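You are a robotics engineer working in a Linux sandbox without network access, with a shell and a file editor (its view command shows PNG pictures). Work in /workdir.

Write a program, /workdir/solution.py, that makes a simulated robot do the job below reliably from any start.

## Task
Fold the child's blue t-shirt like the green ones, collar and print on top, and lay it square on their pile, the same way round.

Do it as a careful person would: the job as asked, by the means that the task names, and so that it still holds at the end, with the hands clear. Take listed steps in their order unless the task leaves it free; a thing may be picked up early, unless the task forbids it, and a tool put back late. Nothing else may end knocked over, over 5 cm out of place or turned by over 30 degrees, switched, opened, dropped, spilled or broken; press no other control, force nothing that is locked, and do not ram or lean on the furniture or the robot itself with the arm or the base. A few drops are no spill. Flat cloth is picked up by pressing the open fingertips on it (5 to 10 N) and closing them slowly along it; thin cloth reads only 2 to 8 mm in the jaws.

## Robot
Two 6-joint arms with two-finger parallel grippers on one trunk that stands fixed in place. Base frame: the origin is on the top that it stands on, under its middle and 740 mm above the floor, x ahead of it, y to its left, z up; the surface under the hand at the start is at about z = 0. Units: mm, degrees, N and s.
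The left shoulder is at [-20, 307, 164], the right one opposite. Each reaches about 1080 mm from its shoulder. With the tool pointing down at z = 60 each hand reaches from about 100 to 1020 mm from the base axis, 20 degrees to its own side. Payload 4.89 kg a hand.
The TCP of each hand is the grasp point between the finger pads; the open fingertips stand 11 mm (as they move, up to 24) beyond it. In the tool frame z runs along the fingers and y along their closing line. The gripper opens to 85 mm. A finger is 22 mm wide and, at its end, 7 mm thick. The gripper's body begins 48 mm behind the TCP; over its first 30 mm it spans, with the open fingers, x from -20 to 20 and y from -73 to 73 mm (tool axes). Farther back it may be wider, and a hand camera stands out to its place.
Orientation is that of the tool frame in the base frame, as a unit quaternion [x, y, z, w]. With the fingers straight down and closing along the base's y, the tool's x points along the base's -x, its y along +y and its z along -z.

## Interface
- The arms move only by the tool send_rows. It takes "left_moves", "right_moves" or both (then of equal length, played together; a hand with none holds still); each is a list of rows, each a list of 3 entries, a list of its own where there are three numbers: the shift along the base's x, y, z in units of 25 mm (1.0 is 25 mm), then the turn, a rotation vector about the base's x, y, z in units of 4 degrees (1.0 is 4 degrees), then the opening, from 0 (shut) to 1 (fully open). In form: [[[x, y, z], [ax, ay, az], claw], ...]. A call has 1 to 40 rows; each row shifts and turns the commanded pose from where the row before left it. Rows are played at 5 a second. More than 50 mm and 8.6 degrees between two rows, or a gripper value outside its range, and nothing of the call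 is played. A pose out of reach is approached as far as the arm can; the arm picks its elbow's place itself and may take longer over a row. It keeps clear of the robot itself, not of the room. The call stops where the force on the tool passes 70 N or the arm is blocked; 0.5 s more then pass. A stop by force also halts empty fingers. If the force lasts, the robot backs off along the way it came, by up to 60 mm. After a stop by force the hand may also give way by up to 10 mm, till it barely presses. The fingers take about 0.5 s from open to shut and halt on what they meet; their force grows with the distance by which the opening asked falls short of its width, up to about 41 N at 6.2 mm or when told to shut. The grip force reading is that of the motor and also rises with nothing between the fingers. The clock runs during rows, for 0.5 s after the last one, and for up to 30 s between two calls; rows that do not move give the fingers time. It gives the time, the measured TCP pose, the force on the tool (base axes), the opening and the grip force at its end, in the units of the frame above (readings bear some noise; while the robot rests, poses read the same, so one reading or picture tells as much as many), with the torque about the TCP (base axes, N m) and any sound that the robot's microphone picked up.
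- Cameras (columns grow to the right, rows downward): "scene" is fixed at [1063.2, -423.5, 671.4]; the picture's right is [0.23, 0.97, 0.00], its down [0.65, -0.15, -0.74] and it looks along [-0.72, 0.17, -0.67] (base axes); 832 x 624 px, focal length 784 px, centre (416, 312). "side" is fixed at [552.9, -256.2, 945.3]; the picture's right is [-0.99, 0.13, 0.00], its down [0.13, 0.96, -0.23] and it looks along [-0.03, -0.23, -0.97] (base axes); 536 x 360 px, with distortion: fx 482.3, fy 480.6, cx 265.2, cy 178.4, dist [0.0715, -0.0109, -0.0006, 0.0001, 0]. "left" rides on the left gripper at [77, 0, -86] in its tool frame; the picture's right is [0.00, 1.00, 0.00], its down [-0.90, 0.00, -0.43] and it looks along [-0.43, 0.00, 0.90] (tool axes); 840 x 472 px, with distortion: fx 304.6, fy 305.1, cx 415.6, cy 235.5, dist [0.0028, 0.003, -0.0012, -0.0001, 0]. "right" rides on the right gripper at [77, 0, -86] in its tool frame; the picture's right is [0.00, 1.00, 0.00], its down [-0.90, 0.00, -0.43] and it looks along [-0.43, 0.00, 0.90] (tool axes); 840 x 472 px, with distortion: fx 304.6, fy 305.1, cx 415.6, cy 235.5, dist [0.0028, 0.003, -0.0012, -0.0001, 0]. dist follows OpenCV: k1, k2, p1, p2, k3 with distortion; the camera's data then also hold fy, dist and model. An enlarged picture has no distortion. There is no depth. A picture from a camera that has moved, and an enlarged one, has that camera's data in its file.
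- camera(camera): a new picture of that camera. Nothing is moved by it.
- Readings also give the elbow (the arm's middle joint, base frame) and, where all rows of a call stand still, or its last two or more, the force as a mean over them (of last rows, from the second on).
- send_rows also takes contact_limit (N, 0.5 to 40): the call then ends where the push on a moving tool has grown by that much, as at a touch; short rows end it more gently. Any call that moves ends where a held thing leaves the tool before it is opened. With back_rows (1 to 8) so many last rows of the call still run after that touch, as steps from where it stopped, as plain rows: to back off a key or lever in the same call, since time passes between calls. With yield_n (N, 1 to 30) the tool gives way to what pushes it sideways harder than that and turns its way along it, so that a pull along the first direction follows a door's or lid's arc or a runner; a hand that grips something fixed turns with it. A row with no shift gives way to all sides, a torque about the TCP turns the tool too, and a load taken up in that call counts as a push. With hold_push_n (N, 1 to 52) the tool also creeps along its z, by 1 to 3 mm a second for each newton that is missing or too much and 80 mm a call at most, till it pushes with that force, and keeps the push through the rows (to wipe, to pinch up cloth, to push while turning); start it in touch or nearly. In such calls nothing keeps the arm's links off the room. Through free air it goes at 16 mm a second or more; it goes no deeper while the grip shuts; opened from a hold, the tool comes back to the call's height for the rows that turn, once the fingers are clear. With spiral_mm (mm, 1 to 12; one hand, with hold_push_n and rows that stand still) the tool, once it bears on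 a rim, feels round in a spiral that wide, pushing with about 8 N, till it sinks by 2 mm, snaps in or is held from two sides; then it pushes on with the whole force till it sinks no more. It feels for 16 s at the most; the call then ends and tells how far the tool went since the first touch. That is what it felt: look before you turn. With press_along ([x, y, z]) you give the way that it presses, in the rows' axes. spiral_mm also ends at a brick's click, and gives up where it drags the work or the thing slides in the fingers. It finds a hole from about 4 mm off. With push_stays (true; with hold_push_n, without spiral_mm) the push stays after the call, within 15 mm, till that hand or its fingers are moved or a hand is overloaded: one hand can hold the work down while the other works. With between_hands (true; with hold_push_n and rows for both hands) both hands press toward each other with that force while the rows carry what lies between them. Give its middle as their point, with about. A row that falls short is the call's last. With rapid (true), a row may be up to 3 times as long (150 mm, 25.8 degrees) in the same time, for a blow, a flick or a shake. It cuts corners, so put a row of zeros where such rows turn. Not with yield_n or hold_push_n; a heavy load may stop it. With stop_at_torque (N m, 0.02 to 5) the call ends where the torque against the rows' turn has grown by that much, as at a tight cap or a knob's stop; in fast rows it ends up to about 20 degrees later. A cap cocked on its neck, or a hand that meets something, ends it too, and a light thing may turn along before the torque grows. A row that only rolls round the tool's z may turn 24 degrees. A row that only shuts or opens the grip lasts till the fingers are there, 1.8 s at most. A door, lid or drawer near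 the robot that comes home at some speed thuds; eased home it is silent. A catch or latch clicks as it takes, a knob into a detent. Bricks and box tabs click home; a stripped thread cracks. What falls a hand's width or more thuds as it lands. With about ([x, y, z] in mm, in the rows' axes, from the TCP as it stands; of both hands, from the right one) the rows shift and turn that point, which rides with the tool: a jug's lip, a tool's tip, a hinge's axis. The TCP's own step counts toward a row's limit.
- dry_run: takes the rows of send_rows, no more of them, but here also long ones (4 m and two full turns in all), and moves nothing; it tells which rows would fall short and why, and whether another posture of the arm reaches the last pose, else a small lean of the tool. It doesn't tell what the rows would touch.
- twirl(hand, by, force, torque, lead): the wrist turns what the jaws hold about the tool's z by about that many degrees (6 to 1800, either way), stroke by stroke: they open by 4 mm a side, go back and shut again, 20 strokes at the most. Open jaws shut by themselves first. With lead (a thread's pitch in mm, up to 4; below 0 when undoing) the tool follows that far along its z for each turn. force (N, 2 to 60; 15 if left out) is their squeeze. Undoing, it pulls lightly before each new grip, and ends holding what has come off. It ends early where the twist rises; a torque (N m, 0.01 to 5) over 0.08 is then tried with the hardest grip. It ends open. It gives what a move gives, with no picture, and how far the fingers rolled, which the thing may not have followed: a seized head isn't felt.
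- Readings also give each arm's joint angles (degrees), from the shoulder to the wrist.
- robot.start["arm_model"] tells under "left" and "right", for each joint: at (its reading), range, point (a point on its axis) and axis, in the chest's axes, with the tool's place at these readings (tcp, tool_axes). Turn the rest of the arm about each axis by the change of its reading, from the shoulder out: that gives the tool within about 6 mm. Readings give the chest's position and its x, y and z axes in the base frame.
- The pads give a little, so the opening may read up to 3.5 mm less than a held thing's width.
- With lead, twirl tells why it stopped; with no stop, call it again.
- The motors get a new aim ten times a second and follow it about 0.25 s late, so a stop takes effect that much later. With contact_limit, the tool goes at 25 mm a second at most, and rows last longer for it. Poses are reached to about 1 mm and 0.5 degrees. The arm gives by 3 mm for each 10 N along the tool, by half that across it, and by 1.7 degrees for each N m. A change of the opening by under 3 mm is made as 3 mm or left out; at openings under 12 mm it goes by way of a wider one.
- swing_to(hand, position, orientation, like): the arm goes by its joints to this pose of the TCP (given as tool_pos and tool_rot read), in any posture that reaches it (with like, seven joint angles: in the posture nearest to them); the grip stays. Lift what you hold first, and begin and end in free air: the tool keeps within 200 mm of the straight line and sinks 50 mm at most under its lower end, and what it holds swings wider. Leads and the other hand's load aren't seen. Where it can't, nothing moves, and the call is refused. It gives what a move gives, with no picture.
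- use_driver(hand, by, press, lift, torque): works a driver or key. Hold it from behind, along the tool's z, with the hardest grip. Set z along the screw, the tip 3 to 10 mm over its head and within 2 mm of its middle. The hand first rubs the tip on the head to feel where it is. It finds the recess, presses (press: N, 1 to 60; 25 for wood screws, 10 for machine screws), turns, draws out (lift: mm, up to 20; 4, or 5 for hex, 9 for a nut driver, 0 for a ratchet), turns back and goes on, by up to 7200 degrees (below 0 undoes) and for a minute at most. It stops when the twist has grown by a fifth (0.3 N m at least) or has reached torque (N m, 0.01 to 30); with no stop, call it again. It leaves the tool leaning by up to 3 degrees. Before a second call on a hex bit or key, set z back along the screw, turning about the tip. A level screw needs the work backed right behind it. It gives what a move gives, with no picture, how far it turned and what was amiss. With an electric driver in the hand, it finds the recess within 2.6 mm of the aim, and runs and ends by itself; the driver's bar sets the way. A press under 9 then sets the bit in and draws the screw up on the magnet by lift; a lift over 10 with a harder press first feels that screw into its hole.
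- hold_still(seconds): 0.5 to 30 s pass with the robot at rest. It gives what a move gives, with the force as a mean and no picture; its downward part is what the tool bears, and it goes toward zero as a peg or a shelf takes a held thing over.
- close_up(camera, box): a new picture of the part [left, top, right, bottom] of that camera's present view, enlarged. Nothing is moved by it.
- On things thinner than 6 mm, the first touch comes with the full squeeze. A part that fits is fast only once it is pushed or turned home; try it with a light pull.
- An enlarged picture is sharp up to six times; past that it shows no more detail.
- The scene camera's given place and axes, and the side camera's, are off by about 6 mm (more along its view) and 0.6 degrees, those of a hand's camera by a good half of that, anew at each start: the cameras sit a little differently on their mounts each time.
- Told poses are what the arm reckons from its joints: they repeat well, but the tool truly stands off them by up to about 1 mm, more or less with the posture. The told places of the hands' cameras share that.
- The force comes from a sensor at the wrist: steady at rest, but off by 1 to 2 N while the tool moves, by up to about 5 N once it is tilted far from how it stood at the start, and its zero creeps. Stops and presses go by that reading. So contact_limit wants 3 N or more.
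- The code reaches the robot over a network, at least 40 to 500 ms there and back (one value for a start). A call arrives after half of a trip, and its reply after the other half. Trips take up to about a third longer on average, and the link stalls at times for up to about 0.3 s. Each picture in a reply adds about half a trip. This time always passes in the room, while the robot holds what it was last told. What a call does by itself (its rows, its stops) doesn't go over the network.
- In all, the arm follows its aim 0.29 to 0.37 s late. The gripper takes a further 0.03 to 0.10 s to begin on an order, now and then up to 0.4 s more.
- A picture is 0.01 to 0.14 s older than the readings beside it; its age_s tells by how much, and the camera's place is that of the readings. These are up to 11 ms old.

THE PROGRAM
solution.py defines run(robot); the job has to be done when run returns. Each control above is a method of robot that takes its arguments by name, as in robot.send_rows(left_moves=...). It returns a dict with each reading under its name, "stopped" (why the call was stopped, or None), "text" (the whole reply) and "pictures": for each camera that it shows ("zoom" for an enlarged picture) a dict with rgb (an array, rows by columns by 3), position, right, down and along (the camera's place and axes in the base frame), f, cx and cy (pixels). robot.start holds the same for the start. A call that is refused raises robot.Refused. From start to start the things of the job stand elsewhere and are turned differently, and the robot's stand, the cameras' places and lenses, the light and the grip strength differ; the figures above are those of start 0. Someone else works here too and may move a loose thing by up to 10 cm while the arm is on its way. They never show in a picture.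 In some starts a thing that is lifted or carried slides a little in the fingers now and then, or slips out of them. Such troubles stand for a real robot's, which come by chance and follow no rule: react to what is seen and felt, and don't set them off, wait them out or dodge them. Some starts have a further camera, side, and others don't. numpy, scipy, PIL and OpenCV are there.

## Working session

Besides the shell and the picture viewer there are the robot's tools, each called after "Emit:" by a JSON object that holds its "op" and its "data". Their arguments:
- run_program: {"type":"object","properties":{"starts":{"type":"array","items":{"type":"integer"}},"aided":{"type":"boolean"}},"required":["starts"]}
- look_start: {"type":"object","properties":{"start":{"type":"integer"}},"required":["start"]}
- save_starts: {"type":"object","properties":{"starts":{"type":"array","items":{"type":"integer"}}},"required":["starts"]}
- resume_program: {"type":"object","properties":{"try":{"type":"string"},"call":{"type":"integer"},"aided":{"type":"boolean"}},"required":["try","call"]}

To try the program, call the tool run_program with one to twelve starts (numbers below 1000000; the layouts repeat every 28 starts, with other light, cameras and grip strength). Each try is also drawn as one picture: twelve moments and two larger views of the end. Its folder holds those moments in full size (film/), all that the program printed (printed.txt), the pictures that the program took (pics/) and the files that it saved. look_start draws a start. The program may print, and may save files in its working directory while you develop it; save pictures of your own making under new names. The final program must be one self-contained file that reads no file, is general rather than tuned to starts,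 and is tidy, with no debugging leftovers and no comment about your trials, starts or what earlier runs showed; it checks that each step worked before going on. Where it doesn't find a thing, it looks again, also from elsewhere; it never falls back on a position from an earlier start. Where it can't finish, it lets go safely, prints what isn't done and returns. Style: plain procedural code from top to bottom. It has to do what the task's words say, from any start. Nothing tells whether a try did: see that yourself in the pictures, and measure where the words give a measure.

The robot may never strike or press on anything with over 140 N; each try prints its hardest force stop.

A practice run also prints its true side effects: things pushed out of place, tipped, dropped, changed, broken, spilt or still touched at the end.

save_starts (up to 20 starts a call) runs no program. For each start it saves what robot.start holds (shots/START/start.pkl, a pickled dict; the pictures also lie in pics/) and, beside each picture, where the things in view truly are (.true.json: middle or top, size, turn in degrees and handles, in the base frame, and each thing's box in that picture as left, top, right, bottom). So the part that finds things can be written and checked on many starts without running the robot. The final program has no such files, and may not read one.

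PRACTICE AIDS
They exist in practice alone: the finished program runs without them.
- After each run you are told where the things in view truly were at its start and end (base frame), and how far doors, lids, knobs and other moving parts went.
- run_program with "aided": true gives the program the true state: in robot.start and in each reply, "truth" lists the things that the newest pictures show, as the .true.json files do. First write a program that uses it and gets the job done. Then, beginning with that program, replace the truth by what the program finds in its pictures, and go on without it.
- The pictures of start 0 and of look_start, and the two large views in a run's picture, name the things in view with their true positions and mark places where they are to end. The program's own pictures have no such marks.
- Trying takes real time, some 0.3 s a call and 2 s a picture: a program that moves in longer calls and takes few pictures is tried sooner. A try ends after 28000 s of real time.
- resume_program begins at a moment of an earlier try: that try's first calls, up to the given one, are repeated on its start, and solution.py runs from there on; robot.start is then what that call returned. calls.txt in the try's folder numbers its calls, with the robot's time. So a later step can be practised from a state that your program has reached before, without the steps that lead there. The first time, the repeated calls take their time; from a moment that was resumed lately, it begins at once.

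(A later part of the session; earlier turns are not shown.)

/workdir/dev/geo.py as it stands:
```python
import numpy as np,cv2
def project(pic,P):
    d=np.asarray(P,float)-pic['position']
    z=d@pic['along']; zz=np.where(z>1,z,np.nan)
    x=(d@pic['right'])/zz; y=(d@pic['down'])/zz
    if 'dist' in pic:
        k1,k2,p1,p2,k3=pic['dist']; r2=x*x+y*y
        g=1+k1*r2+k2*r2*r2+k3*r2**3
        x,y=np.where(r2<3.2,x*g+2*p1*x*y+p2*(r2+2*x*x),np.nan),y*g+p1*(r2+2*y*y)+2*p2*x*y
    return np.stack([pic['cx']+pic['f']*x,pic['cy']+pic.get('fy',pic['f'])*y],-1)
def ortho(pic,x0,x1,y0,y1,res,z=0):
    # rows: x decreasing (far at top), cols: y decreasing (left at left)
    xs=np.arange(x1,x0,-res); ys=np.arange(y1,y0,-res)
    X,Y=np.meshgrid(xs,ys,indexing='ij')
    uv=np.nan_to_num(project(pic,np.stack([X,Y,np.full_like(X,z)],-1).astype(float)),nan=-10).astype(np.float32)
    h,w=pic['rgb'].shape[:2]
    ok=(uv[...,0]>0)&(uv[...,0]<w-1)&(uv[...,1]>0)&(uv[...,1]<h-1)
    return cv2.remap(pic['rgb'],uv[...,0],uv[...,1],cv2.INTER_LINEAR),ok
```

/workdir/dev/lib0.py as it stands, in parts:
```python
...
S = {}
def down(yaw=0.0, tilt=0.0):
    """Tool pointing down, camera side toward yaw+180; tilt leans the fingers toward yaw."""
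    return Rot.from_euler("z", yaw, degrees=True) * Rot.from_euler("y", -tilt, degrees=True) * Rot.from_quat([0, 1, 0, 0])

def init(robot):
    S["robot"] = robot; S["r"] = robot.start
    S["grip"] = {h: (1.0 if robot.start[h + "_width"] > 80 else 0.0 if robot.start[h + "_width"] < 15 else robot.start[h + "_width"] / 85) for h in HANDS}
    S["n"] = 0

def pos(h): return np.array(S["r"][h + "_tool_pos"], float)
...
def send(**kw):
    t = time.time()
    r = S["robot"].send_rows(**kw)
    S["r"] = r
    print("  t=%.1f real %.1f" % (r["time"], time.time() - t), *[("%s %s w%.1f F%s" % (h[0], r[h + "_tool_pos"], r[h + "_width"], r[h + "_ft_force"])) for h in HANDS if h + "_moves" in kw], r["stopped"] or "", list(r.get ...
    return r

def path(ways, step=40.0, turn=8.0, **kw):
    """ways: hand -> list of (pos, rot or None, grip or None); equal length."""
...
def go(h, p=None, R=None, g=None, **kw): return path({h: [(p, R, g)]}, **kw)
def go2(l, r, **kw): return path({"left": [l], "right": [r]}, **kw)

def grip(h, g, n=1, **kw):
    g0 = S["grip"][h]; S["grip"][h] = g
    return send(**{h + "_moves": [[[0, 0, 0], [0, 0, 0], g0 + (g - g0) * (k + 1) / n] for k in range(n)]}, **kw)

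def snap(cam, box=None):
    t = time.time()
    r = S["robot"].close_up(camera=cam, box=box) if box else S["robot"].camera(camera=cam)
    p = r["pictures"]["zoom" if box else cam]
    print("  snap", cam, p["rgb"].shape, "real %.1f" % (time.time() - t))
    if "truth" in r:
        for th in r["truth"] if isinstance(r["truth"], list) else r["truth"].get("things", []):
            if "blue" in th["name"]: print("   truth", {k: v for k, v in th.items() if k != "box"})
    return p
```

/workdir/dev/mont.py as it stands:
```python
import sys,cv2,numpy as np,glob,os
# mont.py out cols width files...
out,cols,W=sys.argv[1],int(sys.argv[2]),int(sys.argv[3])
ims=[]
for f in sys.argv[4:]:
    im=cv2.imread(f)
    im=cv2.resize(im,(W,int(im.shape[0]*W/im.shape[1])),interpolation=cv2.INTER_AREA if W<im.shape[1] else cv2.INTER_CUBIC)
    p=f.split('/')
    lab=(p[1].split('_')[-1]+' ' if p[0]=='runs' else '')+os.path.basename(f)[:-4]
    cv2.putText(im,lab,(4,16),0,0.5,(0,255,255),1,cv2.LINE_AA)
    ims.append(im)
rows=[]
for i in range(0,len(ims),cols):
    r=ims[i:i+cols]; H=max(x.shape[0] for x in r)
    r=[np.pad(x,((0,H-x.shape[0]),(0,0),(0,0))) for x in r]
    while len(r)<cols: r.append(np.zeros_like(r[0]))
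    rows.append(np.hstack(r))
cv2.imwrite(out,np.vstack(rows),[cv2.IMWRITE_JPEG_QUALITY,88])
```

View /workdir/tmp/m.jpg

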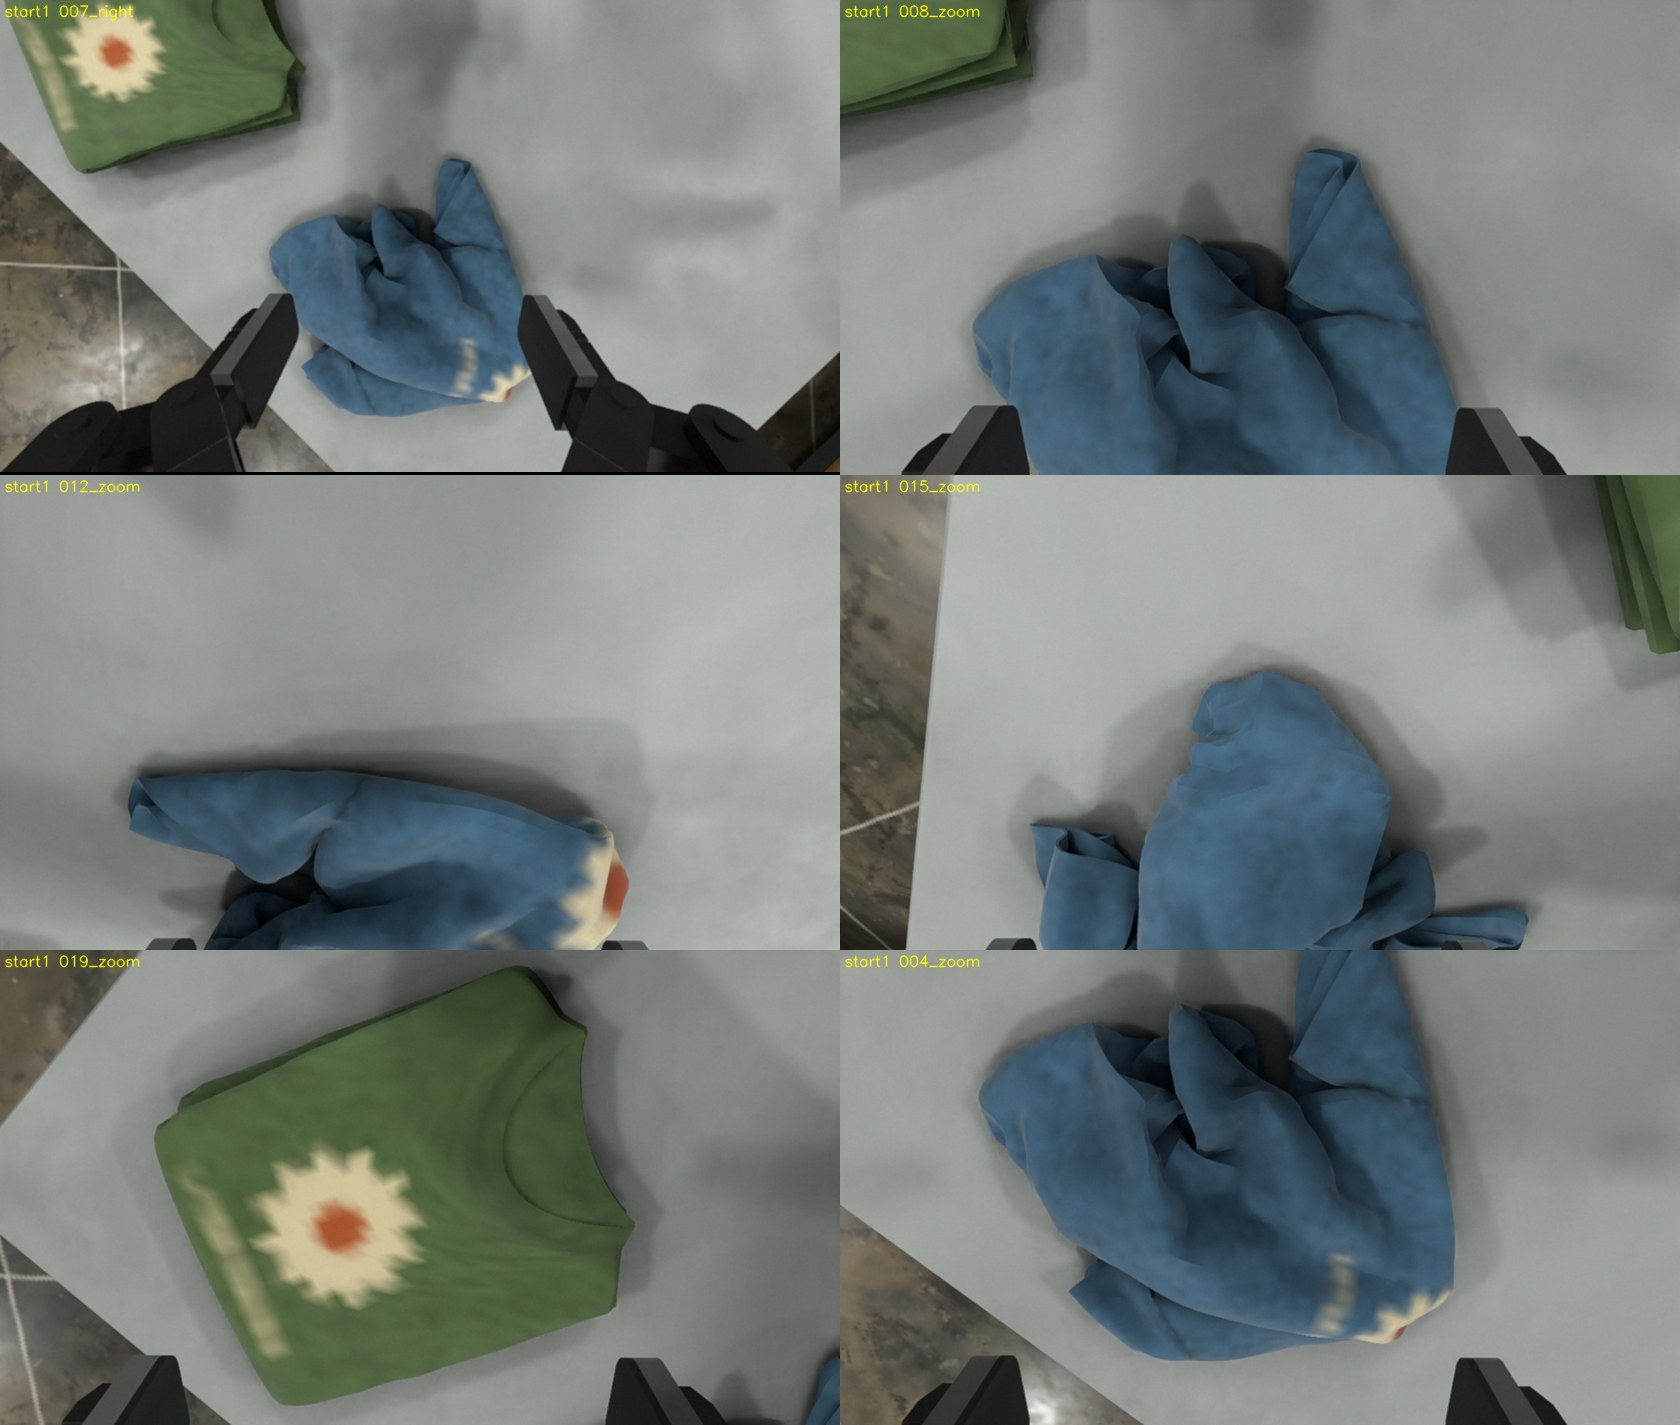

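```bash
cd /workdir; cat > dev/e2.py <<'E'
def truth():
    for th in S["r"].get("truth",[]):
        if "blue" in th["name"]: return th
def pinch(h,p,yaw,g=0.7):
    go(h,[p[0],p[1],110],down(yaw),g)
    go(h,[p[0],p[1],32])
    go(h,[p[0],p[1],5],contact_limit=4,step=5)
    grip(h,g,2,hold_push_n=7)
    grip(h,0,8,hold_push_n=7)
    grip(h,0,2)
def run(robot):
    init(robot)
    go2(([420,100,260],down(0)),([560,-400,260],down(0)))
    pinch("right",[597,-318],-75)
    pinch("left",[430,-228],20)
    snap("scene"); snap("left"); snap("right")
    go2(([430,-228,150],),([597,-318,150],))
    snap("scene")
    go2(([450,-80,400],down(0)),([520,-400,400],down(0)))
    snap("scene")
    go2(([450,-20,550],down(90)),([450,-440,550],down(-90)))
    snap("scene"); snap("left"); snap("right")
    for w in (0,15,30,45):
        go2(([450,w,550],),([450,-440-w,550],))
        S["r"]=robot.hold_still(seconds=0.5); print(S["r"]["left_ft_force"],S["r"]["right_ft_force"])
        if abs(S["r"]["left_ft_force"][1])>4: break
    snap("scene"); snap("left"); snap("right"); snap("side")
E
cat dev/lib0.py dev/e2.py > solution.py
```

```text
(no output)
```

Emit:
{"op": "run_program", "data": {"starts": [1], "aided": true}}

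```text
start 1: the program ran to its end; ended at 49 s after 30 calls; force stops 0; side effects: child tee is still touched; picture: runs/004_start1/film.png
truly, at the start (base frame, mm): blue t-shirt middle [541.0, -264.0, 21.0], its own corners (two of the hem, then the upper outer ends) [[501.0, -276.0, 3.0], [501.0, -301.0, 2.0], [597.0, -342.0, 1.0], [406.0, -237.0, 2.0]], the middle of its top edge [517.0, -220.0, 1.0], 29% lying open; folded green t-shirt middle [302.0, -490.0, 31.0], turned 20.0 degrees; folded green t-shirt middle [293.0, -487.0, 10.0], turned 17.0 degrees
truly, at the end (base frame, mm): blue t-shirt middle [449.0, -218.0, 481.0], its own corners (two of the hem, then the upper outer ends) [[454.0, -79.0, 306.0], [446.0, -345.0, 314.0], [447.0, -466.0, 524.0], [451.0, -27.0, 529.0]], the middle of its top edge [449.0, -211.0, 471.0], 16% lying open
k': [447.0, -221.0, 467.0]}
  snap left (472, 840, 3) real 4.6
   truth {'name': 'blue t-shirt', 'centre': [450.0, -228.0, 481.0], 'corners': [[462.0, -484.0, 531.0], [466.0, -10.0, 535.0], [449.0, -1.0, 538.0], [436.0, -475.0, 548.0]], 'top_z': 562.0, 'own_corners': [[456.0, -88.0, 304.0], [446.0, -357.0, 311.0], [448.0, -464.0, 525.0], [451.0, -48.0, 531.0]], 'lies_open': 0.15, 'neck': [448.0, -221.0, 467.0]}
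  snap right (472, 840, 3) real 4.6
   truth {'name': 'blue t-shirt', 'centre': [449.0, -228.0, 481.0], 'corners': [[462.0, -484.0, 531.0], [466.0, -10.0, 535.0], [449.0, -1.0, 538.0], [436.0, -475.0, 548.0]], 'top_z': 562.0, 'own_corners': [[457.0, -88.0, 304.0], [445.0, -355.0, 311.0], [448.0, -464.0, 525.0], [451.0, -48.0, 531.0]], 'lies_open': 0.15, 'neck': [447.0, -221.0, 467.0]}
  t=46.3 real 13.5 l [449.2, -4.5, 549.0] w4.8 F[-2.2, -33.5, 0.1] r [449.5, -436.6, 549.5] w4.5 F[1.7, 33.3, -0.9]  
[-1.9, -33.7, 0.1] [1.7, 33.3, -0.8]
  snap scene (624, 832, 3) real 3.3
   truth {'name': 'blue t-shirt', 'centre': [449.0, -218.0, 481.0], 'corners': [[464.0, -485.0, 530.0], [467.0, 9.0, 527.0], [451.0, 20.0, 536.0], [437.0, -477.0, 539.0]], 'top_z': 561.0, 'own_corners': [[454.0, -79.0, 306.0], [446.0, -346.0, 314.0], [447.0, -466.0, 524.0], [451.0, -27.0, 529.0]], 'lies_open': 0.16, 'neck': [449.0, -211.0, 471.0]}
  snap left (472, 840, 3) real 4.2
   truth {'name': 'blue t-shirt', 'centre': [449.0, -218.0, 481.0], 'corners': [[464.0, -485.0, 530.0], [467.0, 9.0, 527.0], [451.0, 20.0, 536.0], [437.0, -477.0, 538.0]], 'top_z': 561.0, 'own_corners': [[454.0, -79.0, 306.0], [446.0, -345.0, 314.0], [447.0, -466.0, 524.0], [451.0, -27.0, 529.0]], 'lies_open': 0.16, 'neck': [449.0, -211.0, 471.0]}
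  snap right (472, 840, 3) real 3.9
   truth {'name': 'blue t-shirt', 'centre': [449.0, -218.0, 481.0], 'corners': [[464.0, -485.0, 530.0], [467.0, 9.0, 527.0], [451.0, 20.0, 536.0], [437.0, -477.0, 539.0]], 'top_z': 561.0, 'own_corners': [[454.0, -79.0, 306.0], [446.0, -345.0, 314.0], [447.0, -466.0, 524.0], [451.0, -27.0, 529.0]], 'lies_open': 0.16, 'neck': [449.0, -211.0, 471.0]}
  snap side (360, 536, 3) real 3.6
   truth {'name': 'blue t-shirt', 'centre': [449.0, -218.0, 481.0], 'corners': [[464.0, -485.0, 530.0], [467.0, 9.0, 527.0], [451.0, 20.0, 536.0], [437.0, -477.0, 538.0]], 'top_z': 561.0, 'own_corners': [[454.0, -79.0, 306.0], [446.0, -346.0, 314.0], [447.0, -466.0, 524.0], [451.0, -27.0, 529.0]], 'lies_open': 0.16, 'neck': [449.0, -211.0, 471.0]}
```

```bash
cd /workdir; grep -v truth runs/004_start1/printed.txt | cut -c1-200; ls runs/004_start1/pics/*.png; python3 dev/mont.py tmp/m.jpg 3 560 $(ls runs/004_start1/pics/*.png | grep -v 000_)
```

```text
  t=1.8 real 2.3 l [419.7, 100.1, 259.8] w85.1 F[-0.1, -0.2, -0.2] r [559.6, -400.0, 260.1] w85.1 F[0.1, -0.4, -0.6]  
  t=4.6 real 3.9 r [596.9, -318.1, 109.8] w59.5 F[-0.2, 0.1, -0.1]  
  t=5.8 real 5.8 r [596.5, -318.1, 32.5] w59.5 F[0.6, 0.1, 0.1]  
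  t=7.4 real 16.8 r [596.5, -318.3, 21.6] w59.5 F[0.0, 0.4, 2.4] stopped in row 5 (right hand): the force on the tool changed by as much as was asked; the commanded pose now lies on the row's line, as
  t=8.5 real 12.7 r [596.7, -318.2, 21.1] w60.2 F[-0.7, 0.3, 5.6]  
  t=15.5 real 85.8 r [597.6, -318.2, 26.4] w5.1 F[-1.1, 0.0, 7.6]  
  t=16.6 real 16.0 r [597.6, -318.2, 26.4] w5.1 F[-1.4, -0.2, 7.5]  
  t=19.9 real 39.9 l [430.2, -228.4, 109.8] w59.2 F[0.0, 0.4, -0.2]  
  t=21.1 real 12.9 l [429.7, -228.0, 32.4] w59.2 F[-0.1, 0.0, -0.2]  
  t=22.7 real 17.4 l [430.0, -227.9, 21.4] w59.2 F[0.2, -0.4, 1.1] stopped in row 4 (left hand): the force on the tool changed by as much as was asked; the commanded pose now lies on the row's line, a
  t=23.8 real 14.4 l [430.2, -228.2, 20.9] w59.5 F[-0.6, -0.6, 5.6]  
  t=34.6 real 136.0 l [430.5, -228.1, 26.1] w4.5 F[0.6, -0.2, 5.5]  
  t=35.7 real 16.8 l [430.5, -228.1, 26.1] w4.5 F[0.6, -0.3, 5.6]  
  snap scene (624, 832, 3) real 3.7
  snap left (472, 840, 3) real 5.9
  snap right (472, 840, 3) real 6.2
  t=38.1 real 22.7 l [429.4, -227.8, 146.5] w4.5 F[0.2, -0.5, -1.3] r [596.7, -317.8, 149.3] w5.1 F[0.0, -0.1, -1.5]  
  snap scene (624, 832, 3) real 3.5
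  t=41.1 real 39.0 l [450.7, -80.1, 400.5] w4.5 F[-0.2, -1.0, -0.6] r [519.9, -400.0, 400.4] w4.8 F[0.0, 0.1, -1.7]  
  snap scene (624, 832, 3) real 3.2
  t=44.5 real 43.2 l [448.8, -25.5, 551.3] w4.8 F[-1.4, -20.3, -0.8] r [450.5, -434.0, 550.8] w4.5 F[1.4, 19.3, -1.5]  
  snap scene (624, 832, 3) real 3.2
  snap left (472, 840, 3) real 4.6
  snap right (472, 840, 3) real 4.6
  t=46.3 real 13.5 l [449.2, -4.5, 549.0] w4.8 F[-2.2, -33.5, 0.1] r [449.5, -436.6, 549.5] w4.5 F[1.7, 33.3, -0.9]  
[-1.9, -33.7, 0.1] [1.7, 33.3, -0.8]
  snap scene (624, 832, 3) real 3.3
  snap left (472, 840, 3) real 4.2
  snap right (472, 840, 3) real 3.9
  snap side (360, 536, 3) real 3.6
runs/004_start1/pics/000_left.png
runs/004_start1/pics/000_right.png
runs/004_start1/pics/000_scene.png
runs/004_start1/pics/000_side.png
runs/004_start1/pics/018_scene.png
runs/004_start1/pics/019_left.png
runs/004_start1/pics/020_right.png
runs/004_start1/pics/022_scene.png
runs/004_start1/pics/024_scene.png
runs/004_start1/pics/026_scene.png
runs/004_start1/pics/027_left.png
runs/004_start1/pics/028_right.png
runs/004_start1/pics/031_scene.png
runs/004_start1/pics/032_left.png
runs/004_start1/pics/033_right.png
runs/004_start1/pics/034_side.png
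```

View /workdir/tmp/m.jpg

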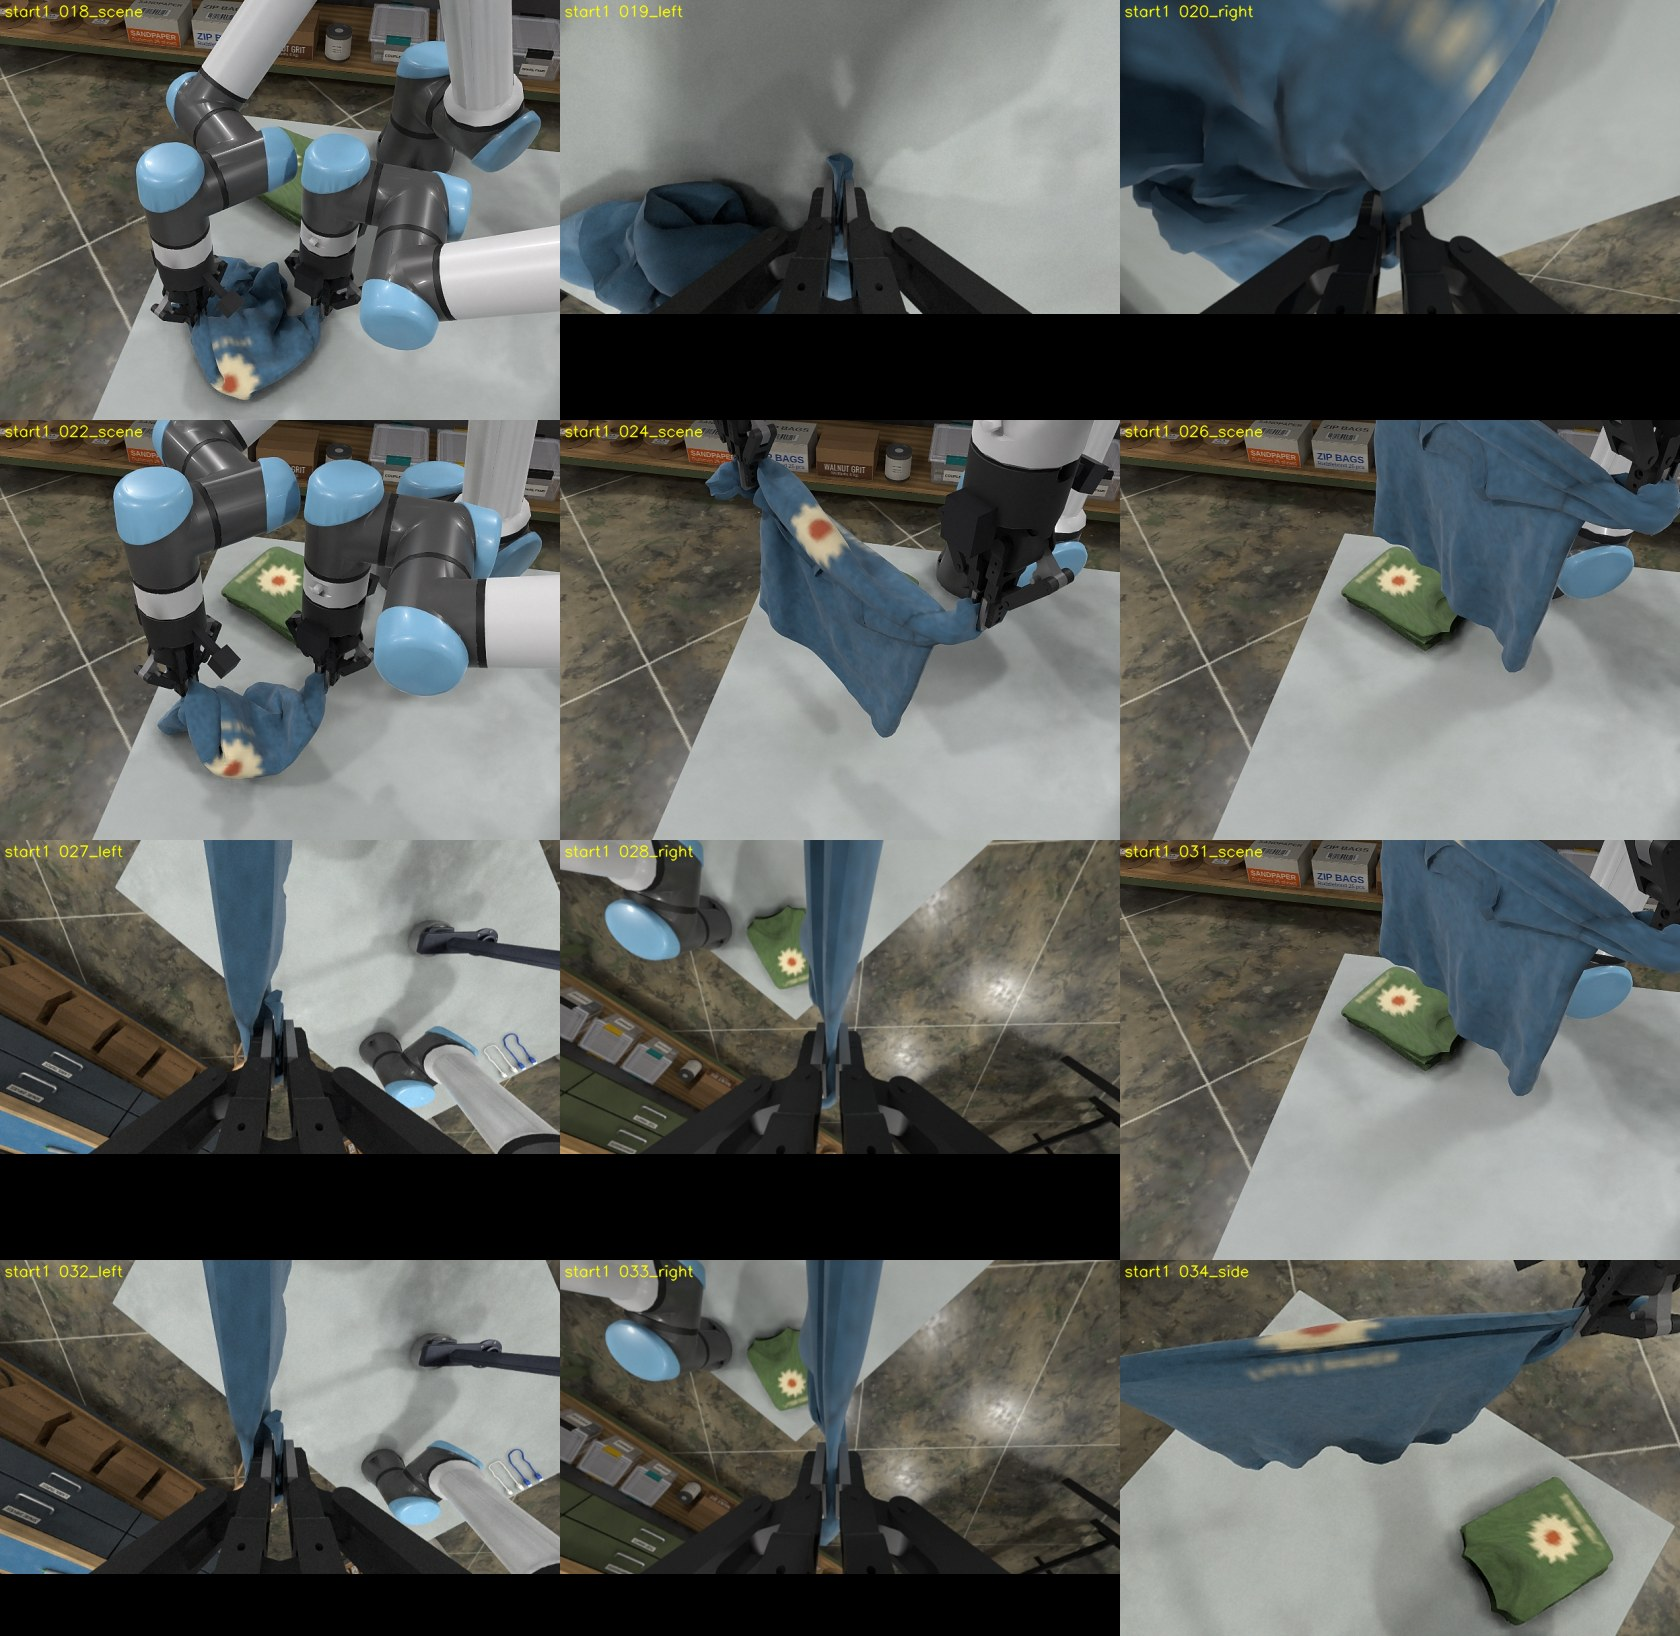

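```bash
cd /workdir; cat >> dev/geo.py <<'E'
import json
def load(png):
    p=json.load(open(png[:-4]+'.json'))
    for k in('position','right','down','along','dist'):
        if k in p: p[k]=np.array(p[k],float)
    p['rgb']=cv2.imread(png)[:,:,::-1].copy()
    return p
def gridded(pic,x0,x1,y0,y1,res,z=0,pts=(),step=50):
    im,ok=ortho(pic,x0,x1,y0,y1,res,z); im=im[:,:,::-1].copy()
    px=lambda x,y:(int(round((y1-y)/res)),int(round((x1-x)/res)))
    ov=im.copy()
    for x in range(int(np.ceil(x0/step))*step,int(x1)+1,step):
        cv2.line(ov,px(x,y0),px(x,y1),(0,255,255),1); cv2.putText(im,str(x),(2,px(x,0)[1]-2),0,0.4,(0,0,255),1,cv2.LINE_AA)
    for y in range(int(np.ceil(y0/step))*step,int(y1)+1,step):
        cv2.line(ov,px(x0,y),px(x1,y),(0,255,255),1); cv2.putText(im,str(y),(px(0,y)[0]+2,12),0,0.4,(0,0,255),1,cv2.LINE_AA)
    im=cv2.addWeighted(im,0.8,ov,0.2,0)
    for p in pts: cv2.circle(im,px(p[0],p[1]),4,(0,0,255),-1)
    return im
E
python3 - <<'E'
import sys; sys.path.insert(0,'dev')
from geo import *
pts=[[501.0, -276.0, 3.0], [501.0, -301.0, 2.0], [597.0, -342.0, 1.0], [406.0, -237.0, 2.0],[517,-220]]
ims=[gridded(load(f),370,690,-430,-110,0.6,8,pts) for f in ('runs/003_start1/pics/007_right.png','runs/003_start1/pics/014_right.png','shots/1/pics/000_scene.png')]
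cv2.imwrite('tmp/m.jpg',np.hstack(ims))
E
```

```text
(no output)
```

View /workdir/tmp/m.jpg

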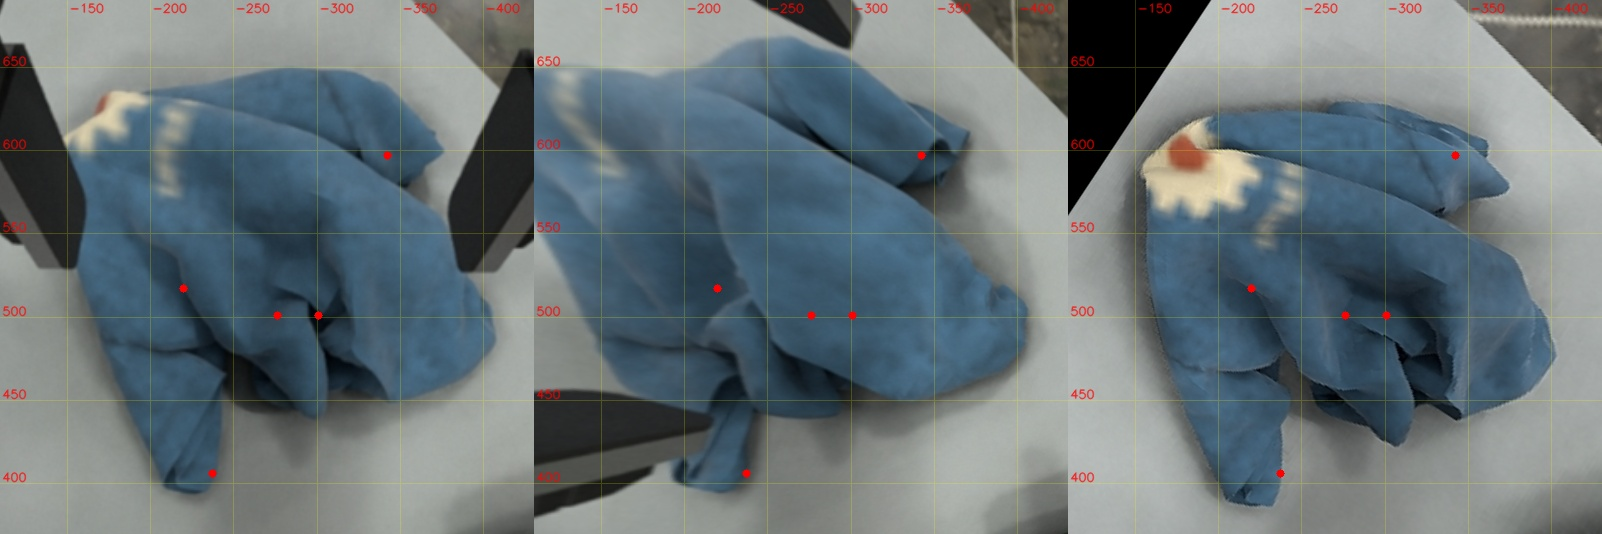

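```bash
cd /workdir; python3 - <<'E'
s=open('dev/lib0.py').read()
s=s.replace('''    if "truth" in r:
        for th in r["truth"] if isinstance(r["truth"], list) else r["truth"].get("things", []):
            if "blue" in th["name"]: print("   truth", {k: v for k, v in th.items() if k != "box"})
''','''    for th in r.get("truth", []):
        if "blue" in th["name"]:
            S["truth"] = th
            print("   T", np.array(th["own_corners"] + [th["neck"]], int).tolist(), th["lies_open"], th["top_z"])
''').replace('r["stopped"] or ""','(r["stopped"] or "")[:70]')
s+='''
def unit(v): return np.asarray(v,float)/np.linalg.norm(v)
def ang(v): return float(np.degrees(np.arctan2(v[1],v[0])))
def wrap(a,m=360): return (a+m/2)%m-m/2
def P(p,z): return [p[0],p[1],z]
def pinch2(spots,w,hover=80,rows=4):
    """spots: hand -> (xy, yaw)"""
    path({h:[(P(p,hover),down(y),w/85),(P(p,30),)] for h,(p,y) in spots.items()},step=48)
    gs=[w/85]*2+[w/85*(1-(k+1)/rows) for k in range(rows)]+[0]
    send(**{h+"_moves":[[[0,0,-0.004],[0,0,0],g] for g in gs] for h in spots},hold_push_n=7)
    for h in spots: S["grip"][h]=0
'''
open('dev/lib0.py','w').write(s)
E
cat > dev/e3.py <<'E'
def run(robot):
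    init(robot)
    th=[t for t in robot.start["truth"] if "blue" in t["name"]][0]
    var={541:0,651:1,567:2,523:3}[min((541,651,567,523),key=lambda v:abs(v-th["centre"][0]))]
    print("variant",var)
    B,A=np.array(th["own_corners"][2][:2]),np.array(th["own_corners"][3][:2])
    d=ang(B-A)-ang([191,-105]); c,s=np.cos(np.radians(d)),np.sin(np.radians(d)); M=np.array([[c,-s],[s,c]])
    f=lambda p:A+M@(np.array(p)-[406,-237])
    pa,pb=f([413,-218]),f([599,-341])
    go2((P(pa+[-20,80],200),down(15+d)),(P(pb,200),down(-20+d if var%2==0 else -110+d)),step=48)
    pinch2({"left":(pa,15+d),"right":(pb,(-20 if var%2==0 else -110)+d)},48)
    snap("left"); snap("right")
    x0=560 if var in(0,2) else 260
    path({"left":[(P(pa,150),),([x0,180,420],down(90))],"right":[(P(pb,150),),([x0,-220,420],down(-90))]},step=48)
    go2(([x0,240,420],),([x0,-280,420],),contact_limit=4,step=10)
    snap("scene"); snap("side")
    yl,yr=pos("left")[1]-3,pos("right")[1]+3
    sg=-1 if var in(0,2) else 1
    pts=[(x0,300),(x0+sg*60,215),(x0+sg*220,60),(x0+sg*300,36)]
    path({"left":[([x,yl,z],) for x,z in pts],"right":[([x,yr,z],) for x,z in pts]},step=30)
    x=pts[-1][0]
    path({"left":[(None,None,0.5),([x,yl,100],),([430,330,330],down(-20,-25),1)],"right":[(None,None,0.5),([x,yr,100],),([430,-50,400],down(0,-25),1)]},step=48)
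    snap("right"); snap("scene"); snap("side")
    h=[np.array(q[:2]) for q in S["truth"]["own_corners"][:2]]
    h.sort(key=lambda q:-q[1])
    u=unit(h[0]-h[1]); n=np.array([u[1],-u[0]])
    if n@(np.array(S["truth"]["neck"][:2])-h[0])<0: n=-n
    pl,pr=h[0]-u*20+n*20,h[1]+u*20+n*20
    yaw=ang(u)
    yl,yr=(yaw,yaw-180) if var<2 else (yaw-90,yaw-90)
    go2((P(pl,150),down(yl)),(P(pr,150),down(yr)),step=48)
    pinch2({"left":(pl,yl),"right":(pr,yr)},30)
    snap("left"); snap("right")
    x0=200 if var in(0,2) else 560
    w=np.linalg.norm(pl-pr)/2-10
    path({"left":[(P(pl,120),),([400,w-20,500],down(wrap(yl-yaw+90))),([x0+40,w-20,500],)],"right":[(P(pr,120),),([400,-w-20,500],down(wrap(yr-yaw+90))),([x0+40,-w-20,500],)]},step=48)
    go2(([x0+40,w+20,500],),([x0+40,-w-60,500],),contact_limit=3,step=10)
    snap("scene"); snap("side")
    yl,yr=pos("left")[1]-3,pos("right")[1]+3
    sg=-sg
    pts=[(x0+40,420),(x0+40+sg*60,335),(x0+40+sg*320,70),(x0+40+sg*380,32)]
    if sg<0: pts=[(x+20,z) for x,z in pts]
    path({"left":[([x,yl,z],) for x,z in pts],"right":[([x,yr,z],) for x,z in pts]},step=30)
    x=pts[-1][0]
    path({"left":[(None,None,0.5),([x,yl,100],),([430,330,330],down(-20,-25),1)],"right":[(None,None,0.5),([x,yr,100],),([430,-50,400],down(0,-25),1)]},step=48)
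    snap("right"); snap("scene"); snap("side")
E
cat dev/lib0.py dev/e3.py > solution.py; (while true; do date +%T; top -bn1 | head -12 | tail -6; sleep 120; done > tmp/top.log 2>&1 &) ; echo ok
```

```text
ok
```

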